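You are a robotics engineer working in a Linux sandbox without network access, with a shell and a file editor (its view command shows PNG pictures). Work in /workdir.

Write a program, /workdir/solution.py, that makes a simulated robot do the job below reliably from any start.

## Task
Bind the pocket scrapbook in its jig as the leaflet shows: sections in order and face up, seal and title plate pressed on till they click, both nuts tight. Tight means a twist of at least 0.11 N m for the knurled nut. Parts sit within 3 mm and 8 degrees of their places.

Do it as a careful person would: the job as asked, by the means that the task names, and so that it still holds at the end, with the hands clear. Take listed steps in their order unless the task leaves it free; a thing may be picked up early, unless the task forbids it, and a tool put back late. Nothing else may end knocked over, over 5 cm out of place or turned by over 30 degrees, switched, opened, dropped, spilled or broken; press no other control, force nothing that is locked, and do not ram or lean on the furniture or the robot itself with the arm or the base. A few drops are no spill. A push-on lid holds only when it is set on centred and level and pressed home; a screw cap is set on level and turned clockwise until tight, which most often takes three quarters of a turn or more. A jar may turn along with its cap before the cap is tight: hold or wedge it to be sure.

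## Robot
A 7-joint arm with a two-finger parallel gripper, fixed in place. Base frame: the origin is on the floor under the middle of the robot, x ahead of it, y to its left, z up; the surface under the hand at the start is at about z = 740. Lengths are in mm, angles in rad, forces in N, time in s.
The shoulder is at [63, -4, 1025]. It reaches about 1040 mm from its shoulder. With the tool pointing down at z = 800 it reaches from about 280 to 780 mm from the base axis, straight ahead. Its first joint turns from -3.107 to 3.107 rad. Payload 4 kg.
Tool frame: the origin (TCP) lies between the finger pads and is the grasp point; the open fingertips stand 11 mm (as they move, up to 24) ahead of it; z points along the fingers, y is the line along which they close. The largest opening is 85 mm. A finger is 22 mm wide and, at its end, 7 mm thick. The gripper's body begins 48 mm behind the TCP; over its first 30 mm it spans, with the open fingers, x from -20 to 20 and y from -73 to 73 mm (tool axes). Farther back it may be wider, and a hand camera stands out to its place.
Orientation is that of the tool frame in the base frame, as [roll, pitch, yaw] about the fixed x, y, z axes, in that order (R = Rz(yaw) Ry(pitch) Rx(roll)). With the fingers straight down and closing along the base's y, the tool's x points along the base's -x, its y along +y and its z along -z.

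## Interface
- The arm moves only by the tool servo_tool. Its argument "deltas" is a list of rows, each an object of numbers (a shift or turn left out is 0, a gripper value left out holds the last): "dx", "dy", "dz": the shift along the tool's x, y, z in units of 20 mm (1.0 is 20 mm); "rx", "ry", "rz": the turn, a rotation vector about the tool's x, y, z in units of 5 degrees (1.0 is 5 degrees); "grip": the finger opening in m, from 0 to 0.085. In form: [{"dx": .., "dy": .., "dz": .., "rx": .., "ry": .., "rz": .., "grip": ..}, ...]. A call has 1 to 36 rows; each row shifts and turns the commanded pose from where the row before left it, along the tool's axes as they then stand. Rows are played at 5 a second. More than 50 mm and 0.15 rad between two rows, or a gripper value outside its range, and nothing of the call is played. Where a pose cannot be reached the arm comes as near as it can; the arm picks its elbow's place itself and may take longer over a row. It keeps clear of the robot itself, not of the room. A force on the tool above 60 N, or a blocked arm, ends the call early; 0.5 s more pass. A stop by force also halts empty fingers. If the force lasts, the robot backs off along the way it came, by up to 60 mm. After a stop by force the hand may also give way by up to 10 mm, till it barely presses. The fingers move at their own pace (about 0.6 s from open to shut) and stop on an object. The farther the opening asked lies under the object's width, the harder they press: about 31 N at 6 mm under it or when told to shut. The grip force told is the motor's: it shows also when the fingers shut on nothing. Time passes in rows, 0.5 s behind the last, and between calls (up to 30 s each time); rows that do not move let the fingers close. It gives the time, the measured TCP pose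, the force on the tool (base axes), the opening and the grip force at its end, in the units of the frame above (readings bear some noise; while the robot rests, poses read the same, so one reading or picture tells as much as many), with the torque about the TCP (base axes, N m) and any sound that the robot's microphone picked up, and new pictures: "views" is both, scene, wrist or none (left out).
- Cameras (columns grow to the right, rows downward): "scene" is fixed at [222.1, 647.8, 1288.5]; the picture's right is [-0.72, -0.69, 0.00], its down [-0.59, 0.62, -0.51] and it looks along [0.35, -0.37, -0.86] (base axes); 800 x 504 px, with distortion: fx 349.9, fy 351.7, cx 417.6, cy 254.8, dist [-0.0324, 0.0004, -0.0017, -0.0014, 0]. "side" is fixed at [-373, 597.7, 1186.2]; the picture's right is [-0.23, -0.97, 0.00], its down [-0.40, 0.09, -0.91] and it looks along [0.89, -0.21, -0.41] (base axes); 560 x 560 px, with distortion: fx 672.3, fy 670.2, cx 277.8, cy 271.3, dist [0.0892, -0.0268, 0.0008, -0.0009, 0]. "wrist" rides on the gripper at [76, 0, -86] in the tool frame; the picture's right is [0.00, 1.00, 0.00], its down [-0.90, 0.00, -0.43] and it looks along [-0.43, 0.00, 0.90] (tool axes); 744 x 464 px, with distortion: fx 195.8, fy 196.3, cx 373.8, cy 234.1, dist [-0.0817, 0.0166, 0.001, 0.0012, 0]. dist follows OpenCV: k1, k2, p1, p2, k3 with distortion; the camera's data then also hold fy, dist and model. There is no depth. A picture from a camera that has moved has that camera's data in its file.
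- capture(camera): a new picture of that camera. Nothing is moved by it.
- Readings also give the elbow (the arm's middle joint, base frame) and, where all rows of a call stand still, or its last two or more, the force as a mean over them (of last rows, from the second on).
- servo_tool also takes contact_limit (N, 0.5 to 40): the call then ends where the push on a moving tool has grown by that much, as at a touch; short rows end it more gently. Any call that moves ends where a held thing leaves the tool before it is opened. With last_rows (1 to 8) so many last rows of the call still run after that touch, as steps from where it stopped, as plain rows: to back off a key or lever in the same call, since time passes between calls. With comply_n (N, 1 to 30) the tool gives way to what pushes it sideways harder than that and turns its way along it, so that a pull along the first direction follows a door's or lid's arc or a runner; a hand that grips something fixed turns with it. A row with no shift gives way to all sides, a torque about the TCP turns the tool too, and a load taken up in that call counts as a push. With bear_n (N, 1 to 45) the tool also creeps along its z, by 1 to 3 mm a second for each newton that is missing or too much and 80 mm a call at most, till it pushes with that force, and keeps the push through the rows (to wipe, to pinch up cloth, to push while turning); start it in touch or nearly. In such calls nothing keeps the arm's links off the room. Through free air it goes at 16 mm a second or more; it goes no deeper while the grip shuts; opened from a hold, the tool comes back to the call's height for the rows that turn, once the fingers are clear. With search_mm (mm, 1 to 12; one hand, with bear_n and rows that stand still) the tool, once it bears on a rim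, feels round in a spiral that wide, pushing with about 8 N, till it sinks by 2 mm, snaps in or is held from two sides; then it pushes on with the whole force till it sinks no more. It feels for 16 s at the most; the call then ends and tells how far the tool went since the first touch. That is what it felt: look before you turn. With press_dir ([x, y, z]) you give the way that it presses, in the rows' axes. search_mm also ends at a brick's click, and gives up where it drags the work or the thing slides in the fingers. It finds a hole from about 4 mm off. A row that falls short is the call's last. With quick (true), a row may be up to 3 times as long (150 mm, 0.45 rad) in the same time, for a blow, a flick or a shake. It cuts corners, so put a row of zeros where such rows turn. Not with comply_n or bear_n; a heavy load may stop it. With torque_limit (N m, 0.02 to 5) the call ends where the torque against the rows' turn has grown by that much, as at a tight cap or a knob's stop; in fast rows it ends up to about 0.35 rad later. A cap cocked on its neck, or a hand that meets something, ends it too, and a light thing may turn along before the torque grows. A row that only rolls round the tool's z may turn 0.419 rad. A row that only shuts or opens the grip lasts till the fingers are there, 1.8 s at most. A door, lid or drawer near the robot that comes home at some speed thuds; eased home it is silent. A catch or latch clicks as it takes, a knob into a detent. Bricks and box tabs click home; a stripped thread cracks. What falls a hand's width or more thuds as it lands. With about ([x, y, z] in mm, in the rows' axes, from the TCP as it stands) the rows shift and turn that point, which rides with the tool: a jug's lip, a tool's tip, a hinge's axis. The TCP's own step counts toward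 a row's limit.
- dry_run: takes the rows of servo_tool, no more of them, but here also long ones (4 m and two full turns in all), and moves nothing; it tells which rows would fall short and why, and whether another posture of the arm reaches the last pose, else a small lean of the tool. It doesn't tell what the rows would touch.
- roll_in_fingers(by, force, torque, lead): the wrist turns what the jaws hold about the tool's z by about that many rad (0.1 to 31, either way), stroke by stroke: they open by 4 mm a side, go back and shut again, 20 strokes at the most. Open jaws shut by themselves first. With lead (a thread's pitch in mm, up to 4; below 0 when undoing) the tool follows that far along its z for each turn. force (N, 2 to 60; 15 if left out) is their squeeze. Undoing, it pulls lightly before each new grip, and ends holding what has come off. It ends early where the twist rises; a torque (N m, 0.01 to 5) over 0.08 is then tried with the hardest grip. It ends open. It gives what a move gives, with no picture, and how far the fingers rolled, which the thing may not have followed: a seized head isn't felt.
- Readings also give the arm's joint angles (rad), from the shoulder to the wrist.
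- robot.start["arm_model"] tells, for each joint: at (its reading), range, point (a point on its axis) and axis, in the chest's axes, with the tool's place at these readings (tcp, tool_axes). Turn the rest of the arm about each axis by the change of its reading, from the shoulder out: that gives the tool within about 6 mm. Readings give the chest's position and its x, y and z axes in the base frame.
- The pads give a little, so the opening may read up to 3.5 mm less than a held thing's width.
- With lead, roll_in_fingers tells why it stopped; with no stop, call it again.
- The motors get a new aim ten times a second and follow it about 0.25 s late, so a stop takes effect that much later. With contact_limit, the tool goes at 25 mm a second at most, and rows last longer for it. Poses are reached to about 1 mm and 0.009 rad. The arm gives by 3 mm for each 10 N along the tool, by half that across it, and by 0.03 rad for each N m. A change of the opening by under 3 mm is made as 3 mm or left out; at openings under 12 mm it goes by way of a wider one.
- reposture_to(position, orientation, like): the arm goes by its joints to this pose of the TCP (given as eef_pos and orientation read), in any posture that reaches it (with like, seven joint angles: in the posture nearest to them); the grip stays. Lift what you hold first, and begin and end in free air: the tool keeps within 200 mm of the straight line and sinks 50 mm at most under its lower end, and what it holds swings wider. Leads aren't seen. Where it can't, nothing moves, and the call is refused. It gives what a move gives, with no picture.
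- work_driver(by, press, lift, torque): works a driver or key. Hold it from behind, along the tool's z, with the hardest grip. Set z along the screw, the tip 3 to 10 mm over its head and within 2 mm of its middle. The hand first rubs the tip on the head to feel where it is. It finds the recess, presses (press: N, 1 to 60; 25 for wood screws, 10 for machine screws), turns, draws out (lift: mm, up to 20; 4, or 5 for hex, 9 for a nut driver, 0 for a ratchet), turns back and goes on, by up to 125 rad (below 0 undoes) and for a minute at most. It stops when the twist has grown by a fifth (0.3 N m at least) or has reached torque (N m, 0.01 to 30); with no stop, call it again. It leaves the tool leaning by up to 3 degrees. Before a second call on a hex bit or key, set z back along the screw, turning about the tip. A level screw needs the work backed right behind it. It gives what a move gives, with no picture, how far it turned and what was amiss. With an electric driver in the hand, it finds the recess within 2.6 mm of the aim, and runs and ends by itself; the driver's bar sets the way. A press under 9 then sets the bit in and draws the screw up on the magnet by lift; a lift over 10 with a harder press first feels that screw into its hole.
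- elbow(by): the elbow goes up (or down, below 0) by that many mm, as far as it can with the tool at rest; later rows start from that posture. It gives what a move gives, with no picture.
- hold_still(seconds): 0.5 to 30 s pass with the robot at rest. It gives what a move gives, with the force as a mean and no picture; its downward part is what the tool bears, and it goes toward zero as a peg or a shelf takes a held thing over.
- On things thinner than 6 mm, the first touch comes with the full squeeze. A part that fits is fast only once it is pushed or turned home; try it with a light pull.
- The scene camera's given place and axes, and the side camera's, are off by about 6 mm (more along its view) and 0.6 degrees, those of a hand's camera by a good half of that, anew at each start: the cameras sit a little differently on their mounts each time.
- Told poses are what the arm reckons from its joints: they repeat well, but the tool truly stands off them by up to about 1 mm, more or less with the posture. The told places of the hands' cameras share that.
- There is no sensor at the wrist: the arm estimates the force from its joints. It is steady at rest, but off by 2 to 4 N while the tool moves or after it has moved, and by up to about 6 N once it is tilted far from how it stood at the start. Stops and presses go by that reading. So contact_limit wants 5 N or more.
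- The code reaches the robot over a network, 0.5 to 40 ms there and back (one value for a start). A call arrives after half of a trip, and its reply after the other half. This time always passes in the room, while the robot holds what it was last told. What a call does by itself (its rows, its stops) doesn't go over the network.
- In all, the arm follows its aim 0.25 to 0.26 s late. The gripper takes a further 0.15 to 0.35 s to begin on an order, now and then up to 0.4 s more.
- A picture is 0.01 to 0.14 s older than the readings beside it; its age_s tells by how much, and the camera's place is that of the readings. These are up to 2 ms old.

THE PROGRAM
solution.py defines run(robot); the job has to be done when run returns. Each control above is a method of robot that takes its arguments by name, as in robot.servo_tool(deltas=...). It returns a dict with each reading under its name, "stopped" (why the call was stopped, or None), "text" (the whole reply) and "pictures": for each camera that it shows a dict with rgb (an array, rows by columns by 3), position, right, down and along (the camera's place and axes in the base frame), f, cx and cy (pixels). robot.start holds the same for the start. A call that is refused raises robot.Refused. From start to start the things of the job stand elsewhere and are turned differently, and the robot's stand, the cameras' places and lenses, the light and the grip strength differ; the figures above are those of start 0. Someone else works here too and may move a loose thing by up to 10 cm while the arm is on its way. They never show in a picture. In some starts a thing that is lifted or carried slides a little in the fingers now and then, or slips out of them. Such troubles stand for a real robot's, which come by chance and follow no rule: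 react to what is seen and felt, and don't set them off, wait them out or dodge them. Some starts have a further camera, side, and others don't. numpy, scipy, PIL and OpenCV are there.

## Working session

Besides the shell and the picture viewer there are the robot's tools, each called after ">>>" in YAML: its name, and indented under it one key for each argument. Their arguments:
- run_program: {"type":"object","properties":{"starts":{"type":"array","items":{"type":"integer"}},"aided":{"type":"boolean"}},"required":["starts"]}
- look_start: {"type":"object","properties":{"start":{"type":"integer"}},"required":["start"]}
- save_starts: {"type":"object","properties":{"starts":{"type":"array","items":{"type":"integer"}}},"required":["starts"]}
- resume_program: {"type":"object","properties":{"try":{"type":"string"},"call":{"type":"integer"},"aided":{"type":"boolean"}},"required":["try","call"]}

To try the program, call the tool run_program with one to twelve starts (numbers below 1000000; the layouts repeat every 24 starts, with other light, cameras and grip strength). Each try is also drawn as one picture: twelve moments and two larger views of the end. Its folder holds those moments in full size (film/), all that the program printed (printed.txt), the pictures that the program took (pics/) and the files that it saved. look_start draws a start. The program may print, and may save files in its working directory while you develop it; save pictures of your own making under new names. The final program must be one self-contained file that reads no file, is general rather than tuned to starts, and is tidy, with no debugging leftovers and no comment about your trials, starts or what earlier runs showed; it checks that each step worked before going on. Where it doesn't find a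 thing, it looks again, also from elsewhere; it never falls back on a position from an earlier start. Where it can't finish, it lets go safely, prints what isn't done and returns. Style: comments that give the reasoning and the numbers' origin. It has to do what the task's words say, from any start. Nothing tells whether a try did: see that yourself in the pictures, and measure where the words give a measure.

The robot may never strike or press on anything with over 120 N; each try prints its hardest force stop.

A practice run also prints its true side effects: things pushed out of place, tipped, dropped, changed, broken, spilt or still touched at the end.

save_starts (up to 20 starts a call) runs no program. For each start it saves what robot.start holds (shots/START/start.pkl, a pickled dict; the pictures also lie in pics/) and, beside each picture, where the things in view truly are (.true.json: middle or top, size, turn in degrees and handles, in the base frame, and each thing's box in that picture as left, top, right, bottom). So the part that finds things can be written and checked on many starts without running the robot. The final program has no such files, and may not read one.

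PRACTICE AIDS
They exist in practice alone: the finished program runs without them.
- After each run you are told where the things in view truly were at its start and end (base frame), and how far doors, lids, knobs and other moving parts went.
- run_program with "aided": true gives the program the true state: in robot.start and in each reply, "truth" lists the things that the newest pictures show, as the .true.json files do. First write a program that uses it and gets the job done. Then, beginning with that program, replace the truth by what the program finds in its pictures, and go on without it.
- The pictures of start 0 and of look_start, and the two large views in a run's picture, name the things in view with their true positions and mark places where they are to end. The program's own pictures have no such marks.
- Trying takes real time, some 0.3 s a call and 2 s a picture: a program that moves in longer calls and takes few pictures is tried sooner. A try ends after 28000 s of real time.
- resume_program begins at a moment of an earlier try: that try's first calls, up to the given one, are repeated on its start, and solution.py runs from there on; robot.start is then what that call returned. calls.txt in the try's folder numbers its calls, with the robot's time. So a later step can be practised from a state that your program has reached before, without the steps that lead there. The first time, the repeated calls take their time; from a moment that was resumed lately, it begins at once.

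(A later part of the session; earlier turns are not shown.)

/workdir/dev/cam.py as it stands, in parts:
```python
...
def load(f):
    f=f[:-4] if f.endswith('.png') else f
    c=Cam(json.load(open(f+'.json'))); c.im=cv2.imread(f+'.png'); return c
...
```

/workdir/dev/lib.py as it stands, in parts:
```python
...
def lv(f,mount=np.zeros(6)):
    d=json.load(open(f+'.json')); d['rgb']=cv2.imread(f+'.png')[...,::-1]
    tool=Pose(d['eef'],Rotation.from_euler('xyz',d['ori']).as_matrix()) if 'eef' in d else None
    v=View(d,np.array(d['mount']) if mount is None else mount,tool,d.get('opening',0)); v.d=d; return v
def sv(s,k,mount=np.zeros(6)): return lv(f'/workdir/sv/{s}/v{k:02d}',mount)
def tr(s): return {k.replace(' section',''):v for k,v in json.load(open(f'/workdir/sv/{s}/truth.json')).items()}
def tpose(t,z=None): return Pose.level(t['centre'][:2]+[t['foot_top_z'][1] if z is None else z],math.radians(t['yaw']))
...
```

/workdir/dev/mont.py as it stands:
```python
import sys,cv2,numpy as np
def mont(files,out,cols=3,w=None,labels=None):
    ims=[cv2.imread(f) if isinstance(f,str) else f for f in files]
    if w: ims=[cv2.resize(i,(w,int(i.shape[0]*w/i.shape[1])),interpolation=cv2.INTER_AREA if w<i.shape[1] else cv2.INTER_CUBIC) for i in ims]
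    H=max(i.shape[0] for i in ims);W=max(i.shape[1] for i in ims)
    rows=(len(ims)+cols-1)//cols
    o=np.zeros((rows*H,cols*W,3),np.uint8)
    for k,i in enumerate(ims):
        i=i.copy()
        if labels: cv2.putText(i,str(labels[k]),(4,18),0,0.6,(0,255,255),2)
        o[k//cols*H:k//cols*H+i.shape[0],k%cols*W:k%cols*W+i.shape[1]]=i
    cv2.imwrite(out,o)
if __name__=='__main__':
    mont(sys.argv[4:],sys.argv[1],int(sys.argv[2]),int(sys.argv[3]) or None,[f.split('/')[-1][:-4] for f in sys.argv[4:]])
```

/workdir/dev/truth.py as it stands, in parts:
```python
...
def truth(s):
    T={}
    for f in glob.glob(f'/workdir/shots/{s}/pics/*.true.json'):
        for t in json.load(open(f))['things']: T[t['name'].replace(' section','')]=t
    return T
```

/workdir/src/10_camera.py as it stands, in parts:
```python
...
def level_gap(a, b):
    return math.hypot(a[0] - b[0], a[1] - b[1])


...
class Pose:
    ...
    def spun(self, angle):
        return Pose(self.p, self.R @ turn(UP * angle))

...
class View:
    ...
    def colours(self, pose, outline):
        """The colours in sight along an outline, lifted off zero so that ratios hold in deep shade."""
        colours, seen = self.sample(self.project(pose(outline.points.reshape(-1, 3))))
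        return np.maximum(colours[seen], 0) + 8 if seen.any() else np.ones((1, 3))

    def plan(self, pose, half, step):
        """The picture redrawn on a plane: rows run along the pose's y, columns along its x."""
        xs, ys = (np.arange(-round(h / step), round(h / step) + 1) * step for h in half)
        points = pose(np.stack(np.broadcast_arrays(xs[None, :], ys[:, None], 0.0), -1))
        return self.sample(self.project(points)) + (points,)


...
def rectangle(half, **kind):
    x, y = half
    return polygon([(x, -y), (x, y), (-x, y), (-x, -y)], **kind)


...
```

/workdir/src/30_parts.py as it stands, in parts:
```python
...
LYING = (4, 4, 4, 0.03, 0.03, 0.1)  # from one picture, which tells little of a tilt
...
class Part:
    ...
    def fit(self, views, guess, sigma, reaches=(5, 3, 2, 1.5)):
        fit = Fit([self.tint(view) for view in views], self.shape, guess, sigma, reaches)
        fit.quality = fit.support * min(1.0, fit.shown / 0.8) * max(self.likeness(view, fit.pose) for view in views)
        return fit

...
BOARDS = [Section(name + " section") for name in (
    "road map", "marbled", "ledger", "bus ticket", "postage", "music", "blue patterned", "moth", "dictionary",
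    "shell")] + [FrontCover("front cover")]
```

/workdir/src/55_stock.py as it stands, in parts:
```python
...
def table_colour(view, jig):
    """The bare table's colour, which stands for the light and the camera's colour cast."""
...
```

>>> run_program:
  starts: [24,25,26,27,28,29,30,31,32,33,34,35]
  aided: true

```text
start 24: the program ran to its end; ended at 82 s after 52 calls; force stops 0; side effects: none; picture: runs/022_start24/film.png
truly, at the start (base frame, mm): binding jig middle [425.0, 470.0, 751.0], turned 0.0 degrees; back cover middle [269.0, 339.0, 783.0], turned -3.0 degrees; road map section middle [617.0, 479.0, 753.0], turned 1.0 degrees; marbled section middle [93.0, 348.0, 753.0], turned -2.0 degrees; ledger section middle [625.0, 340.0, 753.0], turned 5.0 degrees; bus ticket section middle [276.0, 479.0, 753.0], turned -4.0 degrees; postage section middle [705.0, 484.0, 753.0], turned 1.0 degrees; music section middle [181.0, 344.0, 753.0], turned -2.0 degrees; blue patterned section middle [529.0, 474.0, 753.0], turned 5.0 degrees; moth section middle [100.0, 488.0, 753.0], turned -4.0 degrees; dictionary section middle [713.0, 345.0, 753.0], turned 1.0 degrees; shell section middle [188.0, 484.0, 753.0], turned -2.0 degrees; front cover middle [537.0, 335.0, 753.0], turned 3.0 degrees; brass spine strip middle [409.0, 598.0, 752.0], turned 82.0 degrees; bee seal medallion middle [380.0, 349.0, 754.0], turned 5.0 degrees; title plate middle [443.0, 355.0, 753.0], turned 5.0 degrees
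truly, at the end (base frame, mm): binding jig middle [425.0, 470.0, 751.0], turned 0.0 degrees; back cover middle [269.0, 339.0, 783.0], turned -3.0 degrees; road map section middle [617.0, 479.0, 753.0], turned 1.0 degrees; marbled section middle [93.0, 348.0, 753.0], turned -2.0 degrees; ledger section middle [625.0, 340.0, 753.0], turned 5.0 degrees; bus ticket section middle [276.0, 479.0, 753.0], turned -4.0 degrees; postage section middle [705.0, 484.0, 753.0], turned 1.0 degrees; music section middle [181.0, 344.0, 753.0], turned -2.0 degrees; blue patterned section middle [529.0, 474.0, 753.0], turned 5.0 degrees; moth section middle [100.0, 488.0, 753.0], turned -4.0 degrees; dictionary section middle [713.0, 345.0, 753.0], turned 1.0 degrees; shell section middle [188.0, 484.0, 753.0], turned -2.0 degrees; front cover middle [537.0, 335.0, 753.0], turned 3.0 degrees; brass spine strip middle [409.0, 598.0, 752.0], turned 82.0 degrees; bee seal medallion middle [380.0, 349.0, 754.0], turned 5.0 degrees; title plate middle [443.0, 355.0, 753.0], turned 5.0 degrees

start 25: the program ran to its end; ended at 81 s after 52 calls; force stops 0; side effects: none; picture: runs/022_start25/film.png
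truly, at the start (base frame, mm): binding jig middle [425.0, 470.0, 751.0], turned 0.0 degrees; back cover middle [299.0, 362.0, 780.0], turned 68.0 degrees; road map section middle [634.0, 502.0, 753.0], turned -1.0 degrees; marbled section middle [121.0, 389.0, 753.0], turned -4.0 degrees; ledger section middle [638.0, 362.0, 753.0], turned 3.0 degrees; bus ticket section middle [309.0, 513.0, 753.0], turned -6.0 degrees; postage section middle [722.0, 504.0, 753.0], turned -1.0 degrees; music section middle [209.0, 381.0, 753.0], turned -4.0 degrees; blue patterned section middle [546.0, 500.0, 753.0], turned 3.0 degrees; moth section middle [134.0, 529.0, 753.0], turned -6.0 degrees; dictionary section middle [726.0, 364.0, 753.0], turned -1.0 degrees; shell section middle [222.0, 521.0, 753.0], turned -4.0 degrees; front cover middle [550.0, 360.0, 753.0], turned 1.0 degrees; brass spine strip middle [422.0, 596.0, 752.0], turned 87.0 degrees; bee seal medallion middle [406.0, 315.0, 754.0], turned -10.0 degrees; title plate middle [469.0, 304.0, 753.0], turned -10.0 degrees
truly, at the end (base frame, mm): binding jig middle [425.0, 470.0, 751.0], turned 0.0 degrees; back cover middle [299.0, 362.0, 780.0], turned 68.0 degrees; road map section middle [634.0, 502.0, 753.0], turned -1.0 degrees; marbled section middle [121.0, 389.0, 753.0], turned -4.0 degrees; ledger section middle [638.0, 362.0, 753.0], turned 3.0 degrees; bus ticket section middle [309.0, 513.0, 753.0], turned -6.0 degrees; postage section middle [722.0, 504.0, 753.0], turned -1.0 degrees; music section middle [209.0, 381.0, 753.0], turned -4.0 degrees; blue patterned section middle [546.0, 500.0, 753.0], turned 3.0 degrees; moth section middle [134.0, 529.0, 753.0], turned -6.0 degrees; dictionary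 section middle [726.0, 364.0, 753.0], turned -1.0 degrees; shell section middle [222.0, 521.0, 753.0], turned -4.0 degrees; front cover middle [550.0, 360.0, 753.0], turned 1.0 degrees; brass spine strip middle [422.0, 596.0, 752.0], turned 87.0 degrees; bee seal medallion middle [406.0, 315.0, 754.0], turned -10.0 degrees; title plate middle [469.0, 304.0, 753.0], turned -10.0 degrees

start 26: the program ran to its end; ended at 81 s after 52 calls; force stops 0; side effects: none; picture: runs/022_start26/film.png
truly, at the start (base frame, mm): binding jig middle [425.0, 470.0, 751.0], turned 0.0 degrees; back cover middle [272.0, 334.0, 783.0], turned 172.0 degrees; road map section middle [628.0, 544.0, 753.0], turned 14.0 degrees; marbled section middle [71.0, 354.0, 753.0], turned -7.0 degrees; ledger section middle [667.0, 410.0, 753.0], turned 18.0 degrees; bus ticket section middle [265.0, 468.0, 753.0], turned -9.0 degrees; postage section middle [713.0, 569.0, 753.0], turned 14.0 degrees; music section middle [158.0, 342.0, 753.0], turned -7.0 degrees; blue patterned section middle [544.0, 520.0, 753.0], turned 18.0 degrees; moth section middle [90.0, 492.0, 753.0], turned -9.0 degrees; dictionary section middle [752.0, 434.0, 753.0], turned 14.0 degrees; shell section middle [177.0, 480.0, 753.0], turned -7.0 degrees; front cover middle [582.0, 386.0, 753.0], turned 16.0 degrees; brass spine strip middle [392.0, 591.0, 752.0], turned 102.0 degrees; bee seal medallion middle [396.0, 309.0, 754.0], turned -13.0 degrees; title plate middle [459.0, 295.0, 753.0], turned -13.0 degrees
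truly, at the end (base frame, mm): binding jig middle [425.0, 470.0, 751.0], turned 0.0 degrees; back cover middle [272.0, 334.0, 783.0], turned 172.0 degrees; road map section middle [628.0, 544.0, 753.0], turned 14.0 degrees; marbled section middle [71.0, 354.0, 753.0], turned -7.0 degrees; ledger section middle [667.0, 410.0, 753.0], turned 18.0 degrees; bus ticket section middle [265.0, 468.0, 753.0], turned -9.0 degrees; postage section middle [713.0, 569.0, 753.0], turned 14.0 degrees; music section middle [158.0, 342.0, 753.0], turned -7.0 degrees; blue patterned section middle [544.0, 520.0, 753.0], turned 18.0 degrees; moth section middle [90.0, 492.0, 753.0], turned -9.0 degrees; dictionary section middle [752.0, 434.0, 753.0], turned 14.0 degrees; shell section middle [177.0, 480.0, 753.0], turned -7.0 degrees; front cover middle [582.0, 386.0, 753.0], turned 16.0 degrees; brass spine strip middle [392.0, 591.0, 752.0], turned 102.0 degrees; bee seal medallion middle [396.0, 309.0, 754.0], turned -13.0 degrees; title plate middle [459.0, 295.0, 753.0], turned -13.0 degrees

start 27: the program ran to its end; ended at 83 s after 52 calls; force stops 0; side effects: none; picture: runs/022_start27/film.png
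truly, at the start (base frame, mm): binding jig middle [385.0, -492.0, 751.0], turned -135.0 degrees; back cover middle [636.0, -208.0, 777.0], turned 87.0 degrees; road map section middle [239.0, -677.0, 753.0], turned -149.0 degrees; marbled section middle [553.0, -252.0, 753.0], turned -130.0 degrees; ledger section middle [162.0, -560.0, 753.0], turned -145.0 degrees; bus ticket section middle [545.0, -477.0, 753.0], turned -132.0 degrees; postage section middle [166.0, -725.0, 753.0], turned -149.0 degrees; music section middle [496.0, -319.0, 753.0], turned -130.0 degrees; blue patterned section middle [313.0, -628.0, 753.0], turned -145.0 degrees; moth section middle [660.0, -343.0, 753.0], turned -132.0 degrees; dictionary section middle [89.0, -608.0, 753.0], turned -149.0 degrees; shell section middle [602.0, -410.0, 753.0], turned -130.0 degrees; front cover middle [235.0, -511.0, 753.0], turned -147.0 degrees; brass spine strip middle [470.0, -574.0, 752.0], turned -35.0 degrees; bee seal medallion middle [321.0, -340.0, 754.0], turned -155.0 degrees; title plate middle [263.0, -367.0, 753.0], turned -155.0 degrees
truly, at the end (base frame, mm): binding jig middle [385.0, -492.0, 751.0], turned -135.0 degrees; back cover middle [636.0, -208.0, 777.0], turned 87.0 degrees; road map section middle [239.0, -677.0, 753.0], turned -149.0 degrees; marbled section middle [553.0, -252.0, 753.0], turned -130.0 degrees; ledger section middle [162.0, -560.0, 753.0], turned -145.0 degrees; bus ticket section middle [545.0, -477.0, 753.0], turned -132.0 degrees; postage section middle [166.0, -725.0, 753.0], turned -149.0 degrees; music section middle [496.0, -319.0, 753.0], turned -130.0 degrees; blue patterned section middle [313.0, -628.0, 753.0], turned -145.0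 degrees; moth section middle [660.0, -343.0, 753.0], turned -132.0 degrees; dictionary section middle [89.0, -608.0, 753.0], turned -149.0 degrees; shell section middle [602.0, -410.0, 753.0], turned -130.0 degrees; front cover middle [235.0, -511.0, 753.0], turned -147.0 degrees; brass spine strip middle [470.0, -574.0, 752.0], turned -35.0 degrees; bee seal medallion middle [321.0, -340.0, 754.0], turned -155.0 degrees; title plate middle [263.0, -367.0, 753.0], turned -155.0 degrees

start 28: the program ran to its end; ended at 83 s after 52 calls; force stops 0; side effects: none; picture: runs/022_start28/film.png
truly, at the start (base frame, mm): binding jig middle [470.0, -375.0, 751.0], turned -90.0 degrees; back cover middle [369.0, -242.0, 783.0], turned -98.0 degrees; road map section middle [541.0, -617.0, 753.0], turned -95.0 degrees; marbled section middle [393.0, -68.0, 753.0], turned -97.0 degrees; ledger section middle [401.0, -610.0, 753.0], turned -91.0 degrees; bus ticket section middle [507.0, -261.0, 753.0], turned -99.0 degrees; postage section middle [537.0, -705.0, 753.0], turned -95.0 degrees; music section middle [381.0, -155.0, 753.0], turned -97.0 degrees; blue patterned section middle [545.0, -529.0, 753.0], turned -91.0 degrees; moth section middle [531.0, -87.0, 753.0], turned -99.0 degrees; dictionary section middle [397.0, -698.0, 753.0], turned -95.0 degrees; shell section middle [519.0, -174.0, 753.0], turned -97.0 degrees; front cover middle [405.0, -522.0, 753.0], turned -93.0 degrees; brass spine strip middle [634.0, -390.0, 752.0], turned -9.0 degrees; bee seal medallion middle [336.0, -377.0, 754.0], turned -99.0 degrees; title plate middle [326.0, -440.0, 753.0], turned -99.0 degrees
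truly, at the end (base frame, mm): binding jig middle [470.0, -375.0, 751.0], turned -90.0 degrees; back cover middle [369.0, -242.0, 783.0], turned -98.0 degrees; road map section middle [541.0, -617.0, 753.0], turned -95.0 degrees; marbled section middle [393.0, -68.0, 753.0], turned -97.0 degrees; ledger section middle [401.0, -610.0, 753.0], turned -91.0 degrees; bus ticket section middle [507.0, -261.0, 753.0], turned -99.0 degrees; postage section middle [537.0, -705.0, 753.0], turned -95.0 degrees; music section middle [381.0, -155.0, 753.0], turned -97.0 degrees; blue patterned section middle [545.0, -529.0, 753.0], turned -91.0 degrees; moth section middle [531.0, -87.0, 753.0], turned -99.0 degrees; dictionary section middle [397.0, -698.0, 753.0], turned -95.0 degrees; shell section middle [519.0, -174.0, 753.0], turned -97.0 degrees; front cover middle [405.0, -522.0, 753.0], turned -93.0 degrees; brass spine strip middle [634.0, -390.0, 752.0], turned -9.0 degrees; bee seal medallion middle [336.0, -377.0, 754.0], turned -99.0 degrees; title plate middle [326.0, -440.0, 753.0], turned -99.0 degrees

start 29: the program ran to its end; ended at 82 s after 52 calls; force stops 0; side effects: none; picture: runs/022_start29/film.png
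truly, at the start (base frame, mm): binding jig middle [387.0, 446.0, 751.0], turned 2.0 degrees; back cover middle [390.0, 611.0, 784.0], turned -89.0 degrees; road map section middle [621.0, 478.0, 753.0], turned -6.0 degrees; marbled section middle [30.0, 371.0, 753.0], turned 5.0 degrees; ledger section middle [611.0, 338.0, 753.0], turned -2.0 degrees; bus ticket section middle [197.0, 522.0, 753.0], turned 3.0 degrees; postage section middle [709.0, 472.0, 753.0], turned -6.0 degrees; music section middle [118.0, 377.0, 753.0], turned 5.0 degrees; blue patterned section middle [533.0, 484.0, 753.0], turned -2.0 degrees; moth section middle [21.0, 511.0, 753.0], turned 3.0 degrees; dictionary section middle [699.0, 333.0, 753.0], turned -6.0 degrees; shell section middle [109.0, 516.0, 753.0], turned 5.0 degrees; front cover middle [524.0, 344.0, 753.0], turned -4.0 degrees; brass spine strip middle [450.0, 619.0, 752.0], turned 88.0 degrees; bee seal medallion middle [317.0, 286.0, 754.0], turned -2.0 degrees; title plate middle [381.0, 283.0, 753.0], turned -2.0 degrees
truly, at the end (base frame, mm): binding jig middle [387.0, 446.0, 751.0], turned 2.0 degrees; back cover middle [390.0, 611.0, 784.0], turned -89.0 degrees; road map section middle [621.0, 478.0, 753.0], turned -6.0 degrees; marbled section middle [30.0, 371.0, 753.0], turned 5.0 degrees; ledger section middle [611.0, 338.0, 753.0], turned -2.0 degrees; bus ticket section middle [197.0, 522.0, 753.0], turned 3.0 degrees; postage section middle [709.0, 472.0, 753.0], turned -6.0 degrees; music section middle [118.0, 377.0, 753.0], turned 5.0 degrees; blue patterned section middle [533.0, 484.0, 753.0], turned -2.0 degrees; moth section middle [21.0, 511.0, 753.0], turned 3.0 degrees; dictionary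 section middle [699.0, 333.0, 753.0], turned -6.0 degrees; shell section middle [109.0, 516.0, 753.0], turned 5.0 degrees; front cover middle [524.0, 344.0, 753.0], turned -4.0 degrees; brass spine strip middle [450.0, 619.0, 752.0], turned 88.0 degrees; bee seal medallion middle [317.0, 286.0, 754.0], turned -2.0 degrees; title plate middle [381.0, 283.0, 753.0], turned -2.0 degrees

start 30: the program ran to its end; ended at 80 s after 52 calls; force stops 0; side effects: none; picture: runs/022_start30/film.png
truly, at the start (base frame, mm): binding jig middle [425.0, 470.0, 751.0], turned 0.0 degrees; back cover middle [261.0, 325.0, 783.0], turned -17.0 degrees; road map section middle [630.0, 484.0, 753.0], turned -7.0 degrees; marbled section middle [93.0, 377.0, 753.0], turned -16.0 degrees; ledger section middle [618.0, 344.0, 753.0], turned -3.0 degrees; bus ticket section middle [302.0, 459.0, 753.0], turned -18.0 degrees; postage section middle [717.0, 477.0, 753.0], turned -7.0 degrees; music section middle [177.0, 351.0, 753.0], turned -16.0 degrees; blue patterned section middle [542.0, 491.0, 753.0], turned -3.0 degrees; moth section middle [134.0, 511.0, 753.0], turned -18.0 degrees; dictionary section middle [706.0, 337.0, 753.0], turned -7.0 degrees; shell section middle [218.0, 485.0, 753.0], turned -16.0 degrees; front cover middle [530.0, 352.0, 753.0], turned -5.0 degrees; brass spine strip middle [420.0, 594.0, 752.0], turned 76.0 degrees; bee seal medallion middle [390.0, 293.0, 754.0], turned 14.0 degrees; title plate middle [453.0, 308.0, 753.0], turned 14.0 degrees
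truly, at the end (base frame, mm): binding jig middle [425.0, 470.0, 751.0], turned 0.0 degrees; back cover middle [261.0, 325.0, 783.0], turned -17.0 degrees; road map section middle [630.0, 484.0, 753.0], turned -7.0 degrees; marbled section middle [93.0, 377.0, 753.0], turned -16.0 degrees; ledger section middle [618.0, 344.0, 753.0], turned -3.0 degrees; bus ticket section middle [302.0, 459.0, 753.0], turned -18.0 degrees; postage section middle [717.0, 477.0, 753.0], turned -7.0 degrees; music section middle [177.0, 351.0, 753.0], turned -16.0 degrees; blue patterned section middle [542.0, 491.0, 753.0], turned -3.0 degrees; moth section middle [134.0, 511.0, 753.0], turned -18.0 degrees; dictionary section middle [706.0, 337.0, 753.0], turned -7.0 degrees; shell section middle [218.0, 485.0, 753.0], turned -16.0 degrees; front cover middle [530.0, 352.0, 753.0], turned -5.0 degrees; brass spine strip middle [420.0, 594.0, 752.0], turned 76.0 degrees; bee seal medallion middle [390.0, 293.0, 754.0], turned 14.0 degrees; title plate middle [453.0, 308.0, 753.0], turned 14.0 degrees

start 31: the program ran to its end; ended at 82 s after 52 calls; force stops 0; side effects: none; picture: runs/022_start31/film.png
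truly, at the start (base frame, mm): binding jig middle [361.0, 525.0, 751.0], turned 6.0 degrees; back cover middle [-43.0, 523.0, 774.0], turned 102.0 degrees; road map section middle [604.0, 518.0, 753.0], turned 1.0 degrees; marbled section middle [37.0, 395.0, 753.0], turned -3.0 degrees; ledger section middle [612.0, 379.0, 753.0], turned 5.0 degrees; bus ticket section middle [223.0, 522.0, 753.0], turned -5.0 degrees; postage section middle [691.0, 523.0, 753.0], turned 1.0 degrees; music section middle [125.0, 389.0, 753.0], turned -3.0 degrees; blue patterned section middle [516.0, 513.0, 753.0], turned 5.0 degrees; moth section middle [47.0, 535.0, 753.0], turned -5.0 degrees; dictionary section middle [699.0, 384.0, 753.0], turned 1.0 degrees; shell section middle [135.0, 528.0, 753.0], turned -3.0 degrees; front cover middle [524.0, 374.0, 753.0], turned 3.0 degrees; brass spine strip middle [377.0, 655.0, 752.0], turned 94.0 degrees; bee seal medallion middle [358.0, 350.0, 754.0], turned 9.0 degrees; title plate middle [421.0, 361.0, 753.0], turned 9.0 degrees
truly, at the end (base frame, mm): binding jig middle [361.0, 525.0, 751.0], turned 6.0 degrees; back cover middle [-43.0, 523.0, 774.0], turned 102.0 degrees; road map section middle [604.0, 518.0, 753.0], turned 1.0 degrees; marbled section middle [37.0, 395.0, 753.0], turned -3.0 degrees; ledger section middle [612.0, 379.0, 753.0], turned 5.0 degrees; bus ticket section middle [223.0, 522.0, 753.0], turned -5.0 degrees; postage section middle [691.0, 523.0, 753.0], turned 1.0 degrees; music section middle [125.0, 389.0, 753.0], turned -3.0 degrees; blue patterned section middle [516.0, 513.0, 753.0], turned 5.0 degrees; moth section middle [47.0, 535.0, 753.0], turned -5.0 degrees; dictionary section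 middle [699.0, 384.0, 753.0], turned 1.0 degrees; shell section middle [135.0, 528.0, 753.0], turned -3.0 degrees; front cover middle [524.0, 374.0, 753.0], turned 3.0 degrees; brass spine strip middle [377.0, 655.0, 752.0], turned 94.0 degrees; bee seal medallion middle [358.0, 350.0, 754.0], turned 9.0 degrees; title plate middle [421.0, 361.0, 753.0], turned 9.0 degrees

start 32: the program ran to its end; ended at 82 s after 52 calls; force stops 0; side effects: none; picture: runs/022_start32/film.png
truly, at the start (base frame, mm): binding jig middle [366.0, 510.0, 751.0], turned 179.0 degrees; back cover middle [188.0, 412.0, 781.0], turned -5.0 degrees; road map section middle [571.0, 563.0, 753.0], turned 4.0 degrees; marbled section middle [38.0, 414.0, 753.0], turned -7.0 degrees; ledger section middle [586.0, 424.0, 753.0], turned 8.0 degrees; bus ticket section middle [233.0, 527.0, 753.0], turned -9.0 degrees; postage section middle [659.0, 572.0, 753.0], turned 4.0 degrees; music section middle [125.0, 401.0, 753.0], turned -7.0 degrees; blue patterned section middle [484.0, 554.0, 753.0], turned 8.0 degrees; moth section middle [58.0, 552.0, 753.0], turned -9.0 degrees; dictionary section middle [673.0, 433.0, 753.0], turned 4.0 degrees; shell section middle [146.0, 540.0, 753.0], turned -7.0 degrees; front cover middle [498.0, 415.0, 753.0], turned 6.0 degrees; brass spine strip middle [366.0, 642.0, 752.0], turned 70.0 degrees; bee seal medallion middle [315.0, 358.0, 754.0], turned 8.0 degrees; title plate middle [378.0, 367.0, 753.0], turned 8.0 degrees
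truly, at the end (base frame, mm): binding jig middle [366.0, 510.0, 751.0], turned 179.0 degrees; back cover middle [188.0, 412.0, 781.0], turned -5.0 degrees; road map section middle [571.0, 563.0, 753.0], turned 4.0 degrees; marbled section middle [38.0, 414.0, 753.0], turned -7.0 degrees; ledger section middle [586.0, 424.0, 753.0], turned 8.0 degrees; bus ticket section middle [233.0, 527.0, 753.0], turned -9.0 degrees; postage section middle [659.0, 572.0, 753.0], turned 4.0 degrees; music section middle [125.0, 401.0, 753.0], turned -7.0 degrees; blue patterned section middle [484.0, 554.0, 753.0], turned 8.0 degrees; moth section middle [58.0, 552.0, 753.0], turned -9.0 degrees; dictionary section middle [673.0, 433.0, 753.0], turned 4.0 degrees; shell section middle [146.0, 540.0, 753.0], turned -7.0 degrees; front cover middle [498.0, 415.0, 753.0], turned 6.0 degrees; brass spine strip middle [366.0, 642.0, 752.0], turned 70.0 degrees; bee seal medallion middle [315.0, 358.0, 754.0], turned 8.0 degrees; title plate middle [378.0, 367.0, 753.0], turned 8.0 degrees

start 33: the program ran to its end; ended at 83 s after 52 calls; force stops 0; side effects: none; picture: runs/022_start33/film.png
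truly, at the start (base frame, mm): binding jig middle [225.0, 570.0, 751.0], turned 0.0 degrees; back cover middle [65.0, 493.0, 783.0], turned -178.0 degrees; road map section middle [495.0, 581.0, 753.0], turned -11.0 degrees; marbled section middle [-89.0, 482.0, 753.0], turned -1.0 degrees; ledger section middle [472.0, 443.0, 753.0], turned -7.0 degrees; bus ticket section middle [92.0, 615.0, 753.0], turned -3.0 degrees; postage section middle [582.0, 567.0, 753.0], turned -11.0 degrees; music section middle [-1.0, 478.0, 753.0], turned -1.0 degrees; blue patterned section middle [408.0, 595.0, 753.0], turned -7.0 degrees; moth section middle [-83.0, 621.0, 753.0], turned -3.0 degrees; dictionary section middle [559.0, 429.0, 753.0], turned -11.0 degrees; shell section middle [4.0, 618.0, 753.0], turned -1.0 degrees; front cover middle [385.0, 457.0, 753.0], turned -9.0 degrees; brass spine strip middle [220.0, 727.0, 752.0], turned 81.0 degrees; bee seal medallion middle [225.0, 448.0, 754.0], turned -16.0 degrees; title plate middle [287.0, 430.0, 753.0], turned -16.0 degrees
truly, at the end (base frame, mm): binding jig middle [225.0, 570.0, 751.0], turned 0.0 degrees; back cover middle [65.0, 493.0, 783.0], turned -178.0 degrees; road map section middle [495.0, 581.0, 753.0], turned -11.0 degrees; marbled section middle [-89.0, 482.0, 753.0], turned -1.0 degrees; ledger section middle [472.0, 443.0, 753.0], turned -7.0 degrees; bus ticket section middle [92.0, 615.0, 753.0], turned -3.0 degrees; postage section middle [582.0, 567.0, 753.0], turned -11.0 degrees; music section middle [-1.0, 478.0, 753.0], turned -1.0 degrees; blue patterned section middle [408.0, 595.0, 753.0], turned -7.0 degrees; moth section middle [-83.0, 621.0, 753.0], turned -3.0 degrees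; dictionary section middle [559.0, 429.0, 753.0], turned -11.0 degrees; shell section middle [4.0, 618.0, 753.0], turned -1.0 degrees; front cover middle [385.0, 457.0, 753.0], turned -9.0 degrees; brass spine strip middle [220.0, 727.0, 752.0], turned 81.0 degrees; bee seal medallion middle [225.0, 448.0, 754.0], turned -16.0 degrees; title plate middle [287.0, 430.0, 753.0], turned -16.0 degrees

start 34: the program ran to its end; ended at 83 s after 52 calls; force stops 0; side effects: none; picture: runs/022_start34/film.png
truly, at the start (base frame, mm): binding jig middle [562.0, 244.0, 751.0], turned -45.0 degrees; back cover middle [251.0, 477.0, 772.0], turned 146.0 degrees; road map section middle [753.0, 126.0, 753.0], turned -46.0 degrees; marbled section middle [264.0, 372.0, 753.0], turned -44.0 degrees; ledger section middle [655.0, 26.0, 753.0], turned -42.0 degrees; bus ticket section middle [488.0, 346.0, 753.0], turned -46.0 degrees; postage section middle [815.0, 64.0, 753.0], turned -46.0 degrees; music section middle [327.0, 310.0, 753.0], turned -44.0 degrees; blue patterned section middle [690.0, 187.0, 753.0], turned -42.0 degrees; moth section middle [363.0, 471.0, 753.0], turned -46.0 degrees; dictionary section middle [717.0, -36.0, 753.0], turned -46.0 degrees; shell section middle [426.0, 409.0, 753.0], turned -44.0 degrees; front cover middle [592.0, 87.0, 753.0], turned -44.0 degrees; brass spine strip middle [693.0, 338.0, 752.0], turned 60.0 degrees; bee seal medallion middle [429.0, 176.0, 754.0], turned -37.0 degrees; title plate middle [480.0, 138.0, 753.0], turned -37.0 degrees
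truly, at the end (base frame, mm): binding jig middle [562.0, 244.0, 751.0], turned -45.0 degrees; back cover middle [251.0, 477.0, 772.0], turned 146.0 degrees; road map section middle [753.0, 126.0, 753.0], turned -46.0 degrees; marbled section middle [264.0, 372.0, 753.0], turned -44.0 degrees; ledger section middle [655.0, 26.0, 753.0], turned -42.0 degrees; bus ticket section middle [488.0, 346.0, 753.0], turned -46.0 degrees; postage section middle [815.0, 64.0, 753.0], turned -46.0 degrees; music section middle [327.0, 310.0, 753.0], turned -44.0 degrees; blue patterned section middle [690.0, 187.0, 753.0], turned -42.0 degrees; moth section middle [363.0, 471.0, 753.0], turned -46.0 degrees; dictionary section middle [717.0, -36.0, 753.0], turned -46.0 degrees; shell section middle [426.0, 409.0, 753.0], turned -44.0 degrees; front cover middle [592.0, 87.0, 753.0], turned -44.0 degrees; brass spine strip middle [693.0, 338.0, 752.0], turned 60.0 degrees; bee seal medallion middle [429.0, 176.0, 754.0], turned -37.0 degrees; title plate middle [480.0, 138.0, 753.0], turned -37.0 degrees

start 35: the program ran to its end; ended at 80 s after 52 calls; force stops 0; side effects: none; picture: runs/022_start35/film.png
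truly, at the start (base frame, mm): binding jig middle [403.0, 487.0, 751.0], turned 178.0 degrees; back cover middle [282.0, 304.0, 783.0], turned 152.0 degrees; road map section middle [652.0, 503.0, 753.0], turned 8.0 degrees; marbled section middle [116.0, 315.0, 753.0], turned 2.0 degrees; ledger section middle [675.0, 365.0, 753.0], turned 12.0 degrees; bus ticket section middle [291.0, 457.0, 753.0], turned 0.0 degrees; postage section middle [738.0, 518.0, 753.0], turned 8.0 degrees; music section middle [204.0, 316.0, 753.0], turned 1.0 degrees; blue patterned section middle [565.0, 488.0, 753.0], turned 12.0 degrees; moth section middle [115.0, 455.0, 753.0], turned 0.0 degrees; dictionary section middle [762.0, 380.0, 753.0], turned 8.0 degrees; shell section middle [203.0, 456.0, 753.0], turned 2.0 degrees; front cover middle [588.0, 350.0, 753.0], turned 10.0 degrees; brass spine strip middle [437.0, 617.0, 752.0], turned 86.0 degrees; bee seal medallion middle [379.0, 333.0, 754.0], turned -14.0 degrees; title plate middle [441.0, 317.0, 753.0], turned -14.0 degrees
truly, at the end (base frame, mm): binding jig middle [403.0, 487.0, 751.0], turned 178.0 degrees; back cover middle [282.0, 304.0, 783.0], turned 152.0 degrees; road map section middle [652.0, 503.0, 753.0], turned 8.0 degrees; marbled section middle [116.0, 315.0, 753.0], turned 2.0 degrees; ledger section middle [675.0, 365.0, 753.0], turned 12.0 degrees; bus ticket section middle [291.0, 457.0, 753.0], turned 0.0 degrees; postage section middle [738.0, 518.0, 753.0], turned 8.0 degrees; music section middle [204.0, 316.0, 753.0], turned 1.0 degrees; blue patterned section middle [565.0, 488.0, 753.0], turned 12.0 degrees; moth section middle [115.0, 455.0, 753.0], turned 0.0 degrees; dictionary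 section middle [762.0, 380.0, 753.0], turned 8.0 degrees; shell section middle [203.0, 456.0, 753.0], turned 2.0 degrees; front cover middle [588.0, 350.0, 753.0], turned 10.0 degrees; brass spine strip middle [437.0, 617.0, 752.0], turned 86.0 degrees; bee seal medallion middle [379.0, 333.0, 754.0], turned -14.0 degrees; title plate middle [441.0, 317.0, 753.0], turned -14.0 degrees
```

```bash
cd /workdir; cat dev/t26.py | head -50; python -c "
import json;t=json.load(open('sv/0/truth.json'));print(list(t)[:3],t['road map section'])"
```

```text
from lib import *
import pickle,functools
M=json.load(open('mounts.json'))
@functools.lru_cache(12)
def V(s,k): return sv(s,k,np.array(M[str(s)]))
def JJ(s): J=tpose(tr(s)['binding jig'],758); return J.spun(math.pi) if s in(8,11) else J
TB={s:table_colour(V(s,1),JJ(s)) for s in range(24)}
N=[b.name.replace(' section','') for b in BOARDS]
R=pickle.load(open('det2_board.pkl','rb'))
for r in R: r['x'],r['w']=looks(V(r['s'],r['k']),Pose(r['p'],r['R']),TB[r['s']])
T=[r for r in R if r['n'] and r['w']>0 and r['q']>.6]
mu=np.array([np.median([r['x'] for r in T if r['n']==n],0) for n in N]); res=np.array([r['x']-mu[N.index(r['n'])] for r in T]); sd=res.std(0)
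print(mu,sd); s=open('../src/55_stock.py').read()
import re
s=re.sub(r"LOOKS = np.*?\nLOOKS_SPREAD = np.*?\n","LOOKS = np.array([\n"+"".join("    ("+", ".join(f"{v:.2f}" for v in m)+f"),  # {n}\n" for m,n in zip(mu,N))+"])\nLOOKS_SPREAD = np.array(("+", ".join(f"{v:.2f}" for v in sd)+"))\n",s,flags=re.S)
open('../src/55_stock.py','w').write(s); LOOKS,LOOKS_SPREAD=mu,sd
c=lambda x:2.5*np.log1p(((x-mu)/sd)**2/4).sum(-1)
print('true',np.percentile([c(r['x'])[N.index(r['n'])] for r in T],[50,90,99,100]),'false',np.percentile([c(r['x']).min() for r in R if not r['n']],[0,5,20,50]))
for s in range(24):
    P=[JJ(s).local(p)[:2] for k in (8,9,6) for p in bare_places(V(s,k),JJ(s),TB[s],64)]; P8=bare_places(V(s,8),JJ(s),TB[s],64)
    print(s,len(P8),len(P),np.min(P,0) if P else '',np.max(P,0) if P else '',end=' | ')
['binding jig', 'back cover', 'road map section'] {'name': 'road map section', 'centre': [617.0, 479.0, 753.0], 'size': [54.0, 106.0, 4.0], 'yaw': 1.0, 'tilt': 0, 'foot_top_z': [751.0, 755.0]}
```

```bash
cd /workdir/dev; cat > t28.py <<'E'
from lib import *
import pickle
N=[b.name.replace(' section','') for b in BOARDS]
M=json.load(open('mounts.json'))
def JJ(s): J=tpose(tr(s)['binding jig'],758); return J.spun(math.pi) if s in(8,11) else J
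out=[]; refs={}
def do(s,views,high):
    L=s%24; T=tr(L); J=JJ(L); refs[s]=dict(table=table_colour(high,J))
    refs[s]['wood']=np.median(high.colours(J,rectangle((43,68))),0)-8
    for v in views:
        for k,(n,b) in enumerate(zip(N,BOARDS)):
            g=tpose(T[n],751+b.thick); d=v.camera.p-g.p
            if d[2]<0.5*np.linalg.norm(d): continue
            rgb,seen,_=v.plan(g,(24,49),1.0)
            if seen.mean()<.6: continue
            f=b.fit([v],g,LYING)
            if f.support<.5 or level_gap(f.pose.p,g.p)>5: continue
            rgb,seen,_=v.plan(f.pose,(24,49),1.0)
            out.append(dict(s=s,k=k,rgb=rgb.clip(0,255).astype(np.uint8),seen=seen,d=d,q=f.quality,sup=f.support))
for s in range(24,36):
    fs=sorted(glob.glob(f'../runs/022_start{s}/v*.png')); m=np.array(json.load(open(fs[-1][:-4]+'.json'))['mount'])
    V=[lv(f[:-4],m) for f in fs]; do(s,V[1:],V[1])
for s in range(24):
    V=[sv(s,k,np.array(M[str(s)])) for k in range(1,16)]; do(s,V,V[0])
pickle.dump((out,refs),open('patches.pkl','wb')); print(len(out))
for s in refs: print(s,refs[s]['table'],refs[s]['wood'])
E
time python t28.py
```

```text
3360
24 [166.57 170.13 150.1 ] [220.37 181.11 122.85]
25 [166.41 170.58 147.03] [234.74 189.44 122.87]
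26 [169.79 176.99 161.83] [216.5  178.58 125.33]
27 [186.88 194.   176.85] [235.36 199.6  142.34]
28 [154.19 158.58 148.43] [220.38 178.85 127.8 ]
29 [196.92 186.61 155.87] [254.23 253.91 203.64]
30 [209.37 197.61 168.37] [253.31 219.93 147.79]
31 [180.82 187.03 165.48] [216.8  176.74 119.25]
32 [170.64 176.52 153.41] [226.28 193.07 131.85]
33 [169.9  165.59 137.46] [192.32 146.14  89.87]
34 [166.65 183.65 178.19] [212.74 185.84 140.98]
35 [171.21 171.7  159.51] [187.68 145.2  100.64]
0 [155.36 164.36 158.43] [199.32 166.24 124.29]
1 [151.96 162.5  163.85] [203.77 169.94 132.88]
2 [168.32 166.97 145.62] [221.39 178.68 119.34]
3 [206.98 208.9  192.27] [253.75 223.87 160.84]
4 [151.45 159.42 146.21] [197.17 165.12 114.12]
5 [156.13 173.13 161.16] [211.03 185.79 132.22]
6 [162.09 175.01 165.21] [217.06 185.31 136.31]
7 [210.09 208.63 182.52] [251.95 215.29 150.16]
8 [160.05 167.34 151.69] [210.98 177.76 125.08]
9 [183.99 190.87 177.48] [239.24 195.7  139.43]
10 [172.56 173.75 157.32] [224.18 178.49 122.7 ]
11 [187.02 189.83 168.78] [226.58 180.49 121.34]
12 [168.52 165.   135.45] [212.79 169.42 104.59]
13 [189.05 193.84 173.51] [231.94 193.07 133.03]
14 [137.15 137.44 121.69] [180.91 140.74  91.3 ]
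15 [171.06 165.07 139.  ] [226.88 175.17 112.36]
16 [158.63 169.35 154.98] [210.73 180.19 128.77]
17 [156.8  158.83 142.29] [209.83 165.79 111.51]
18 [146.46 151.05 131.26] [196.03 155.6  100.97]
19 [179.26 182.89 158.37] [251.66 207.89 141.82]
20 [173.1  167.61 146.22] [212.35 168.46 112.21]
21 [199.96 207.64 189.06] [250.17 207.73 146.78]
22 [163.87 170.72 156.34] [219.55 182.36 130.19]
23 [166.14 172.19 161.44] [207.58 168.61 119.14]
real	0m36.088s
user	0m35.563s
sys	0m0.512s
```

```bash
cd /workdir/dev; cat > t29.py <<'E'
from lib import *
import pickle
out,refs=pickle.load(open('patches.pkl','rb'))
rng=np.random.default_rng(0)
rows=[]
for k in range(11):
    row=[]
    for s in list(range(24,36))+[3,7,19,21,14,18]:
        c=[o for o in out if o['s']==s and o['k']==k and o['seen'].all()]
        c.sort(key=lambda o:np.linalg.norm(o['d']))
        for o in ([c[0],c[-1]] if s in (29,30,27,7,3,33) else [c[0]]): row.append(np.pad(o['rgb'],((1,1),(1,1),(0,0))))
    rows.append(np.hstack(row))
im=np.vstack(rows)[...,::-1]; cv2.imwrite('../view/a.png',cv2.resize(im,None,fx=1.15,fy=1.15,interpolation=cv2.INTER_CUBIC)); print(im.shape)
E
python t29.py
```

```text
Traceback (most recent call last):
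  File "/workdir/dev/t29.py", line 11, in <module>
    for o in ([c[0],c[-1]] if s in (29,30,27,7,3,33) else [c[0]]): row.append(np.pad(o['rgb'],((1,1),(1,1),(0,0))))
               ~^^^
IndexError: list index out of range
```

View /workdir/view/a.png

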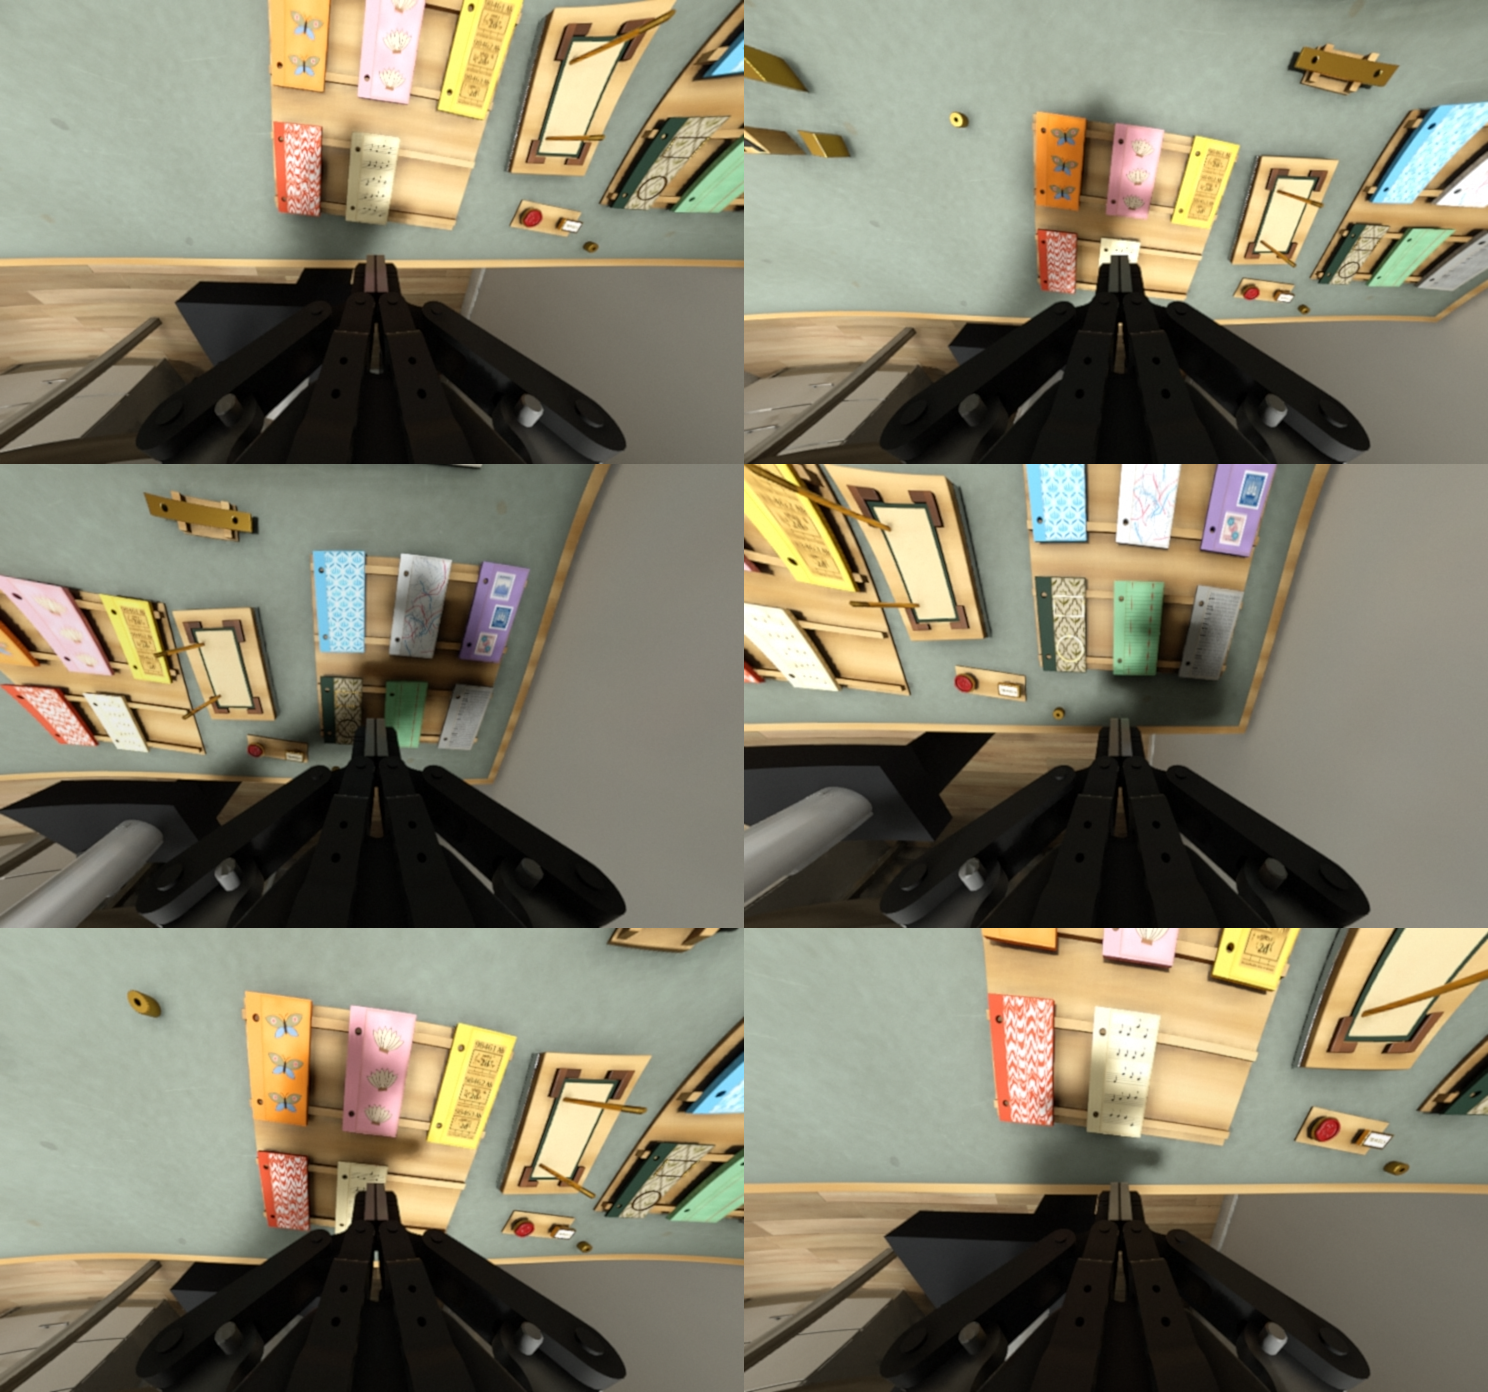

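```bash
cd /workdir/dev; sed -i "s/and o\['seen'\].all()\]/]/; s/c.sort(key=lambda o:np.linalg.norm(o\['d'\]))/c=c or [dict(rgb=np.zeros((99,49,3),np.uint8),d=1,seen=np.ones(1))]; c.sort(key=lambda o:np.linalg.norm(o['d'])+1000*(1-o['seen'].mean()))/" t29.py; python t29.py
```

```text
(1111, 1224, 3)
```

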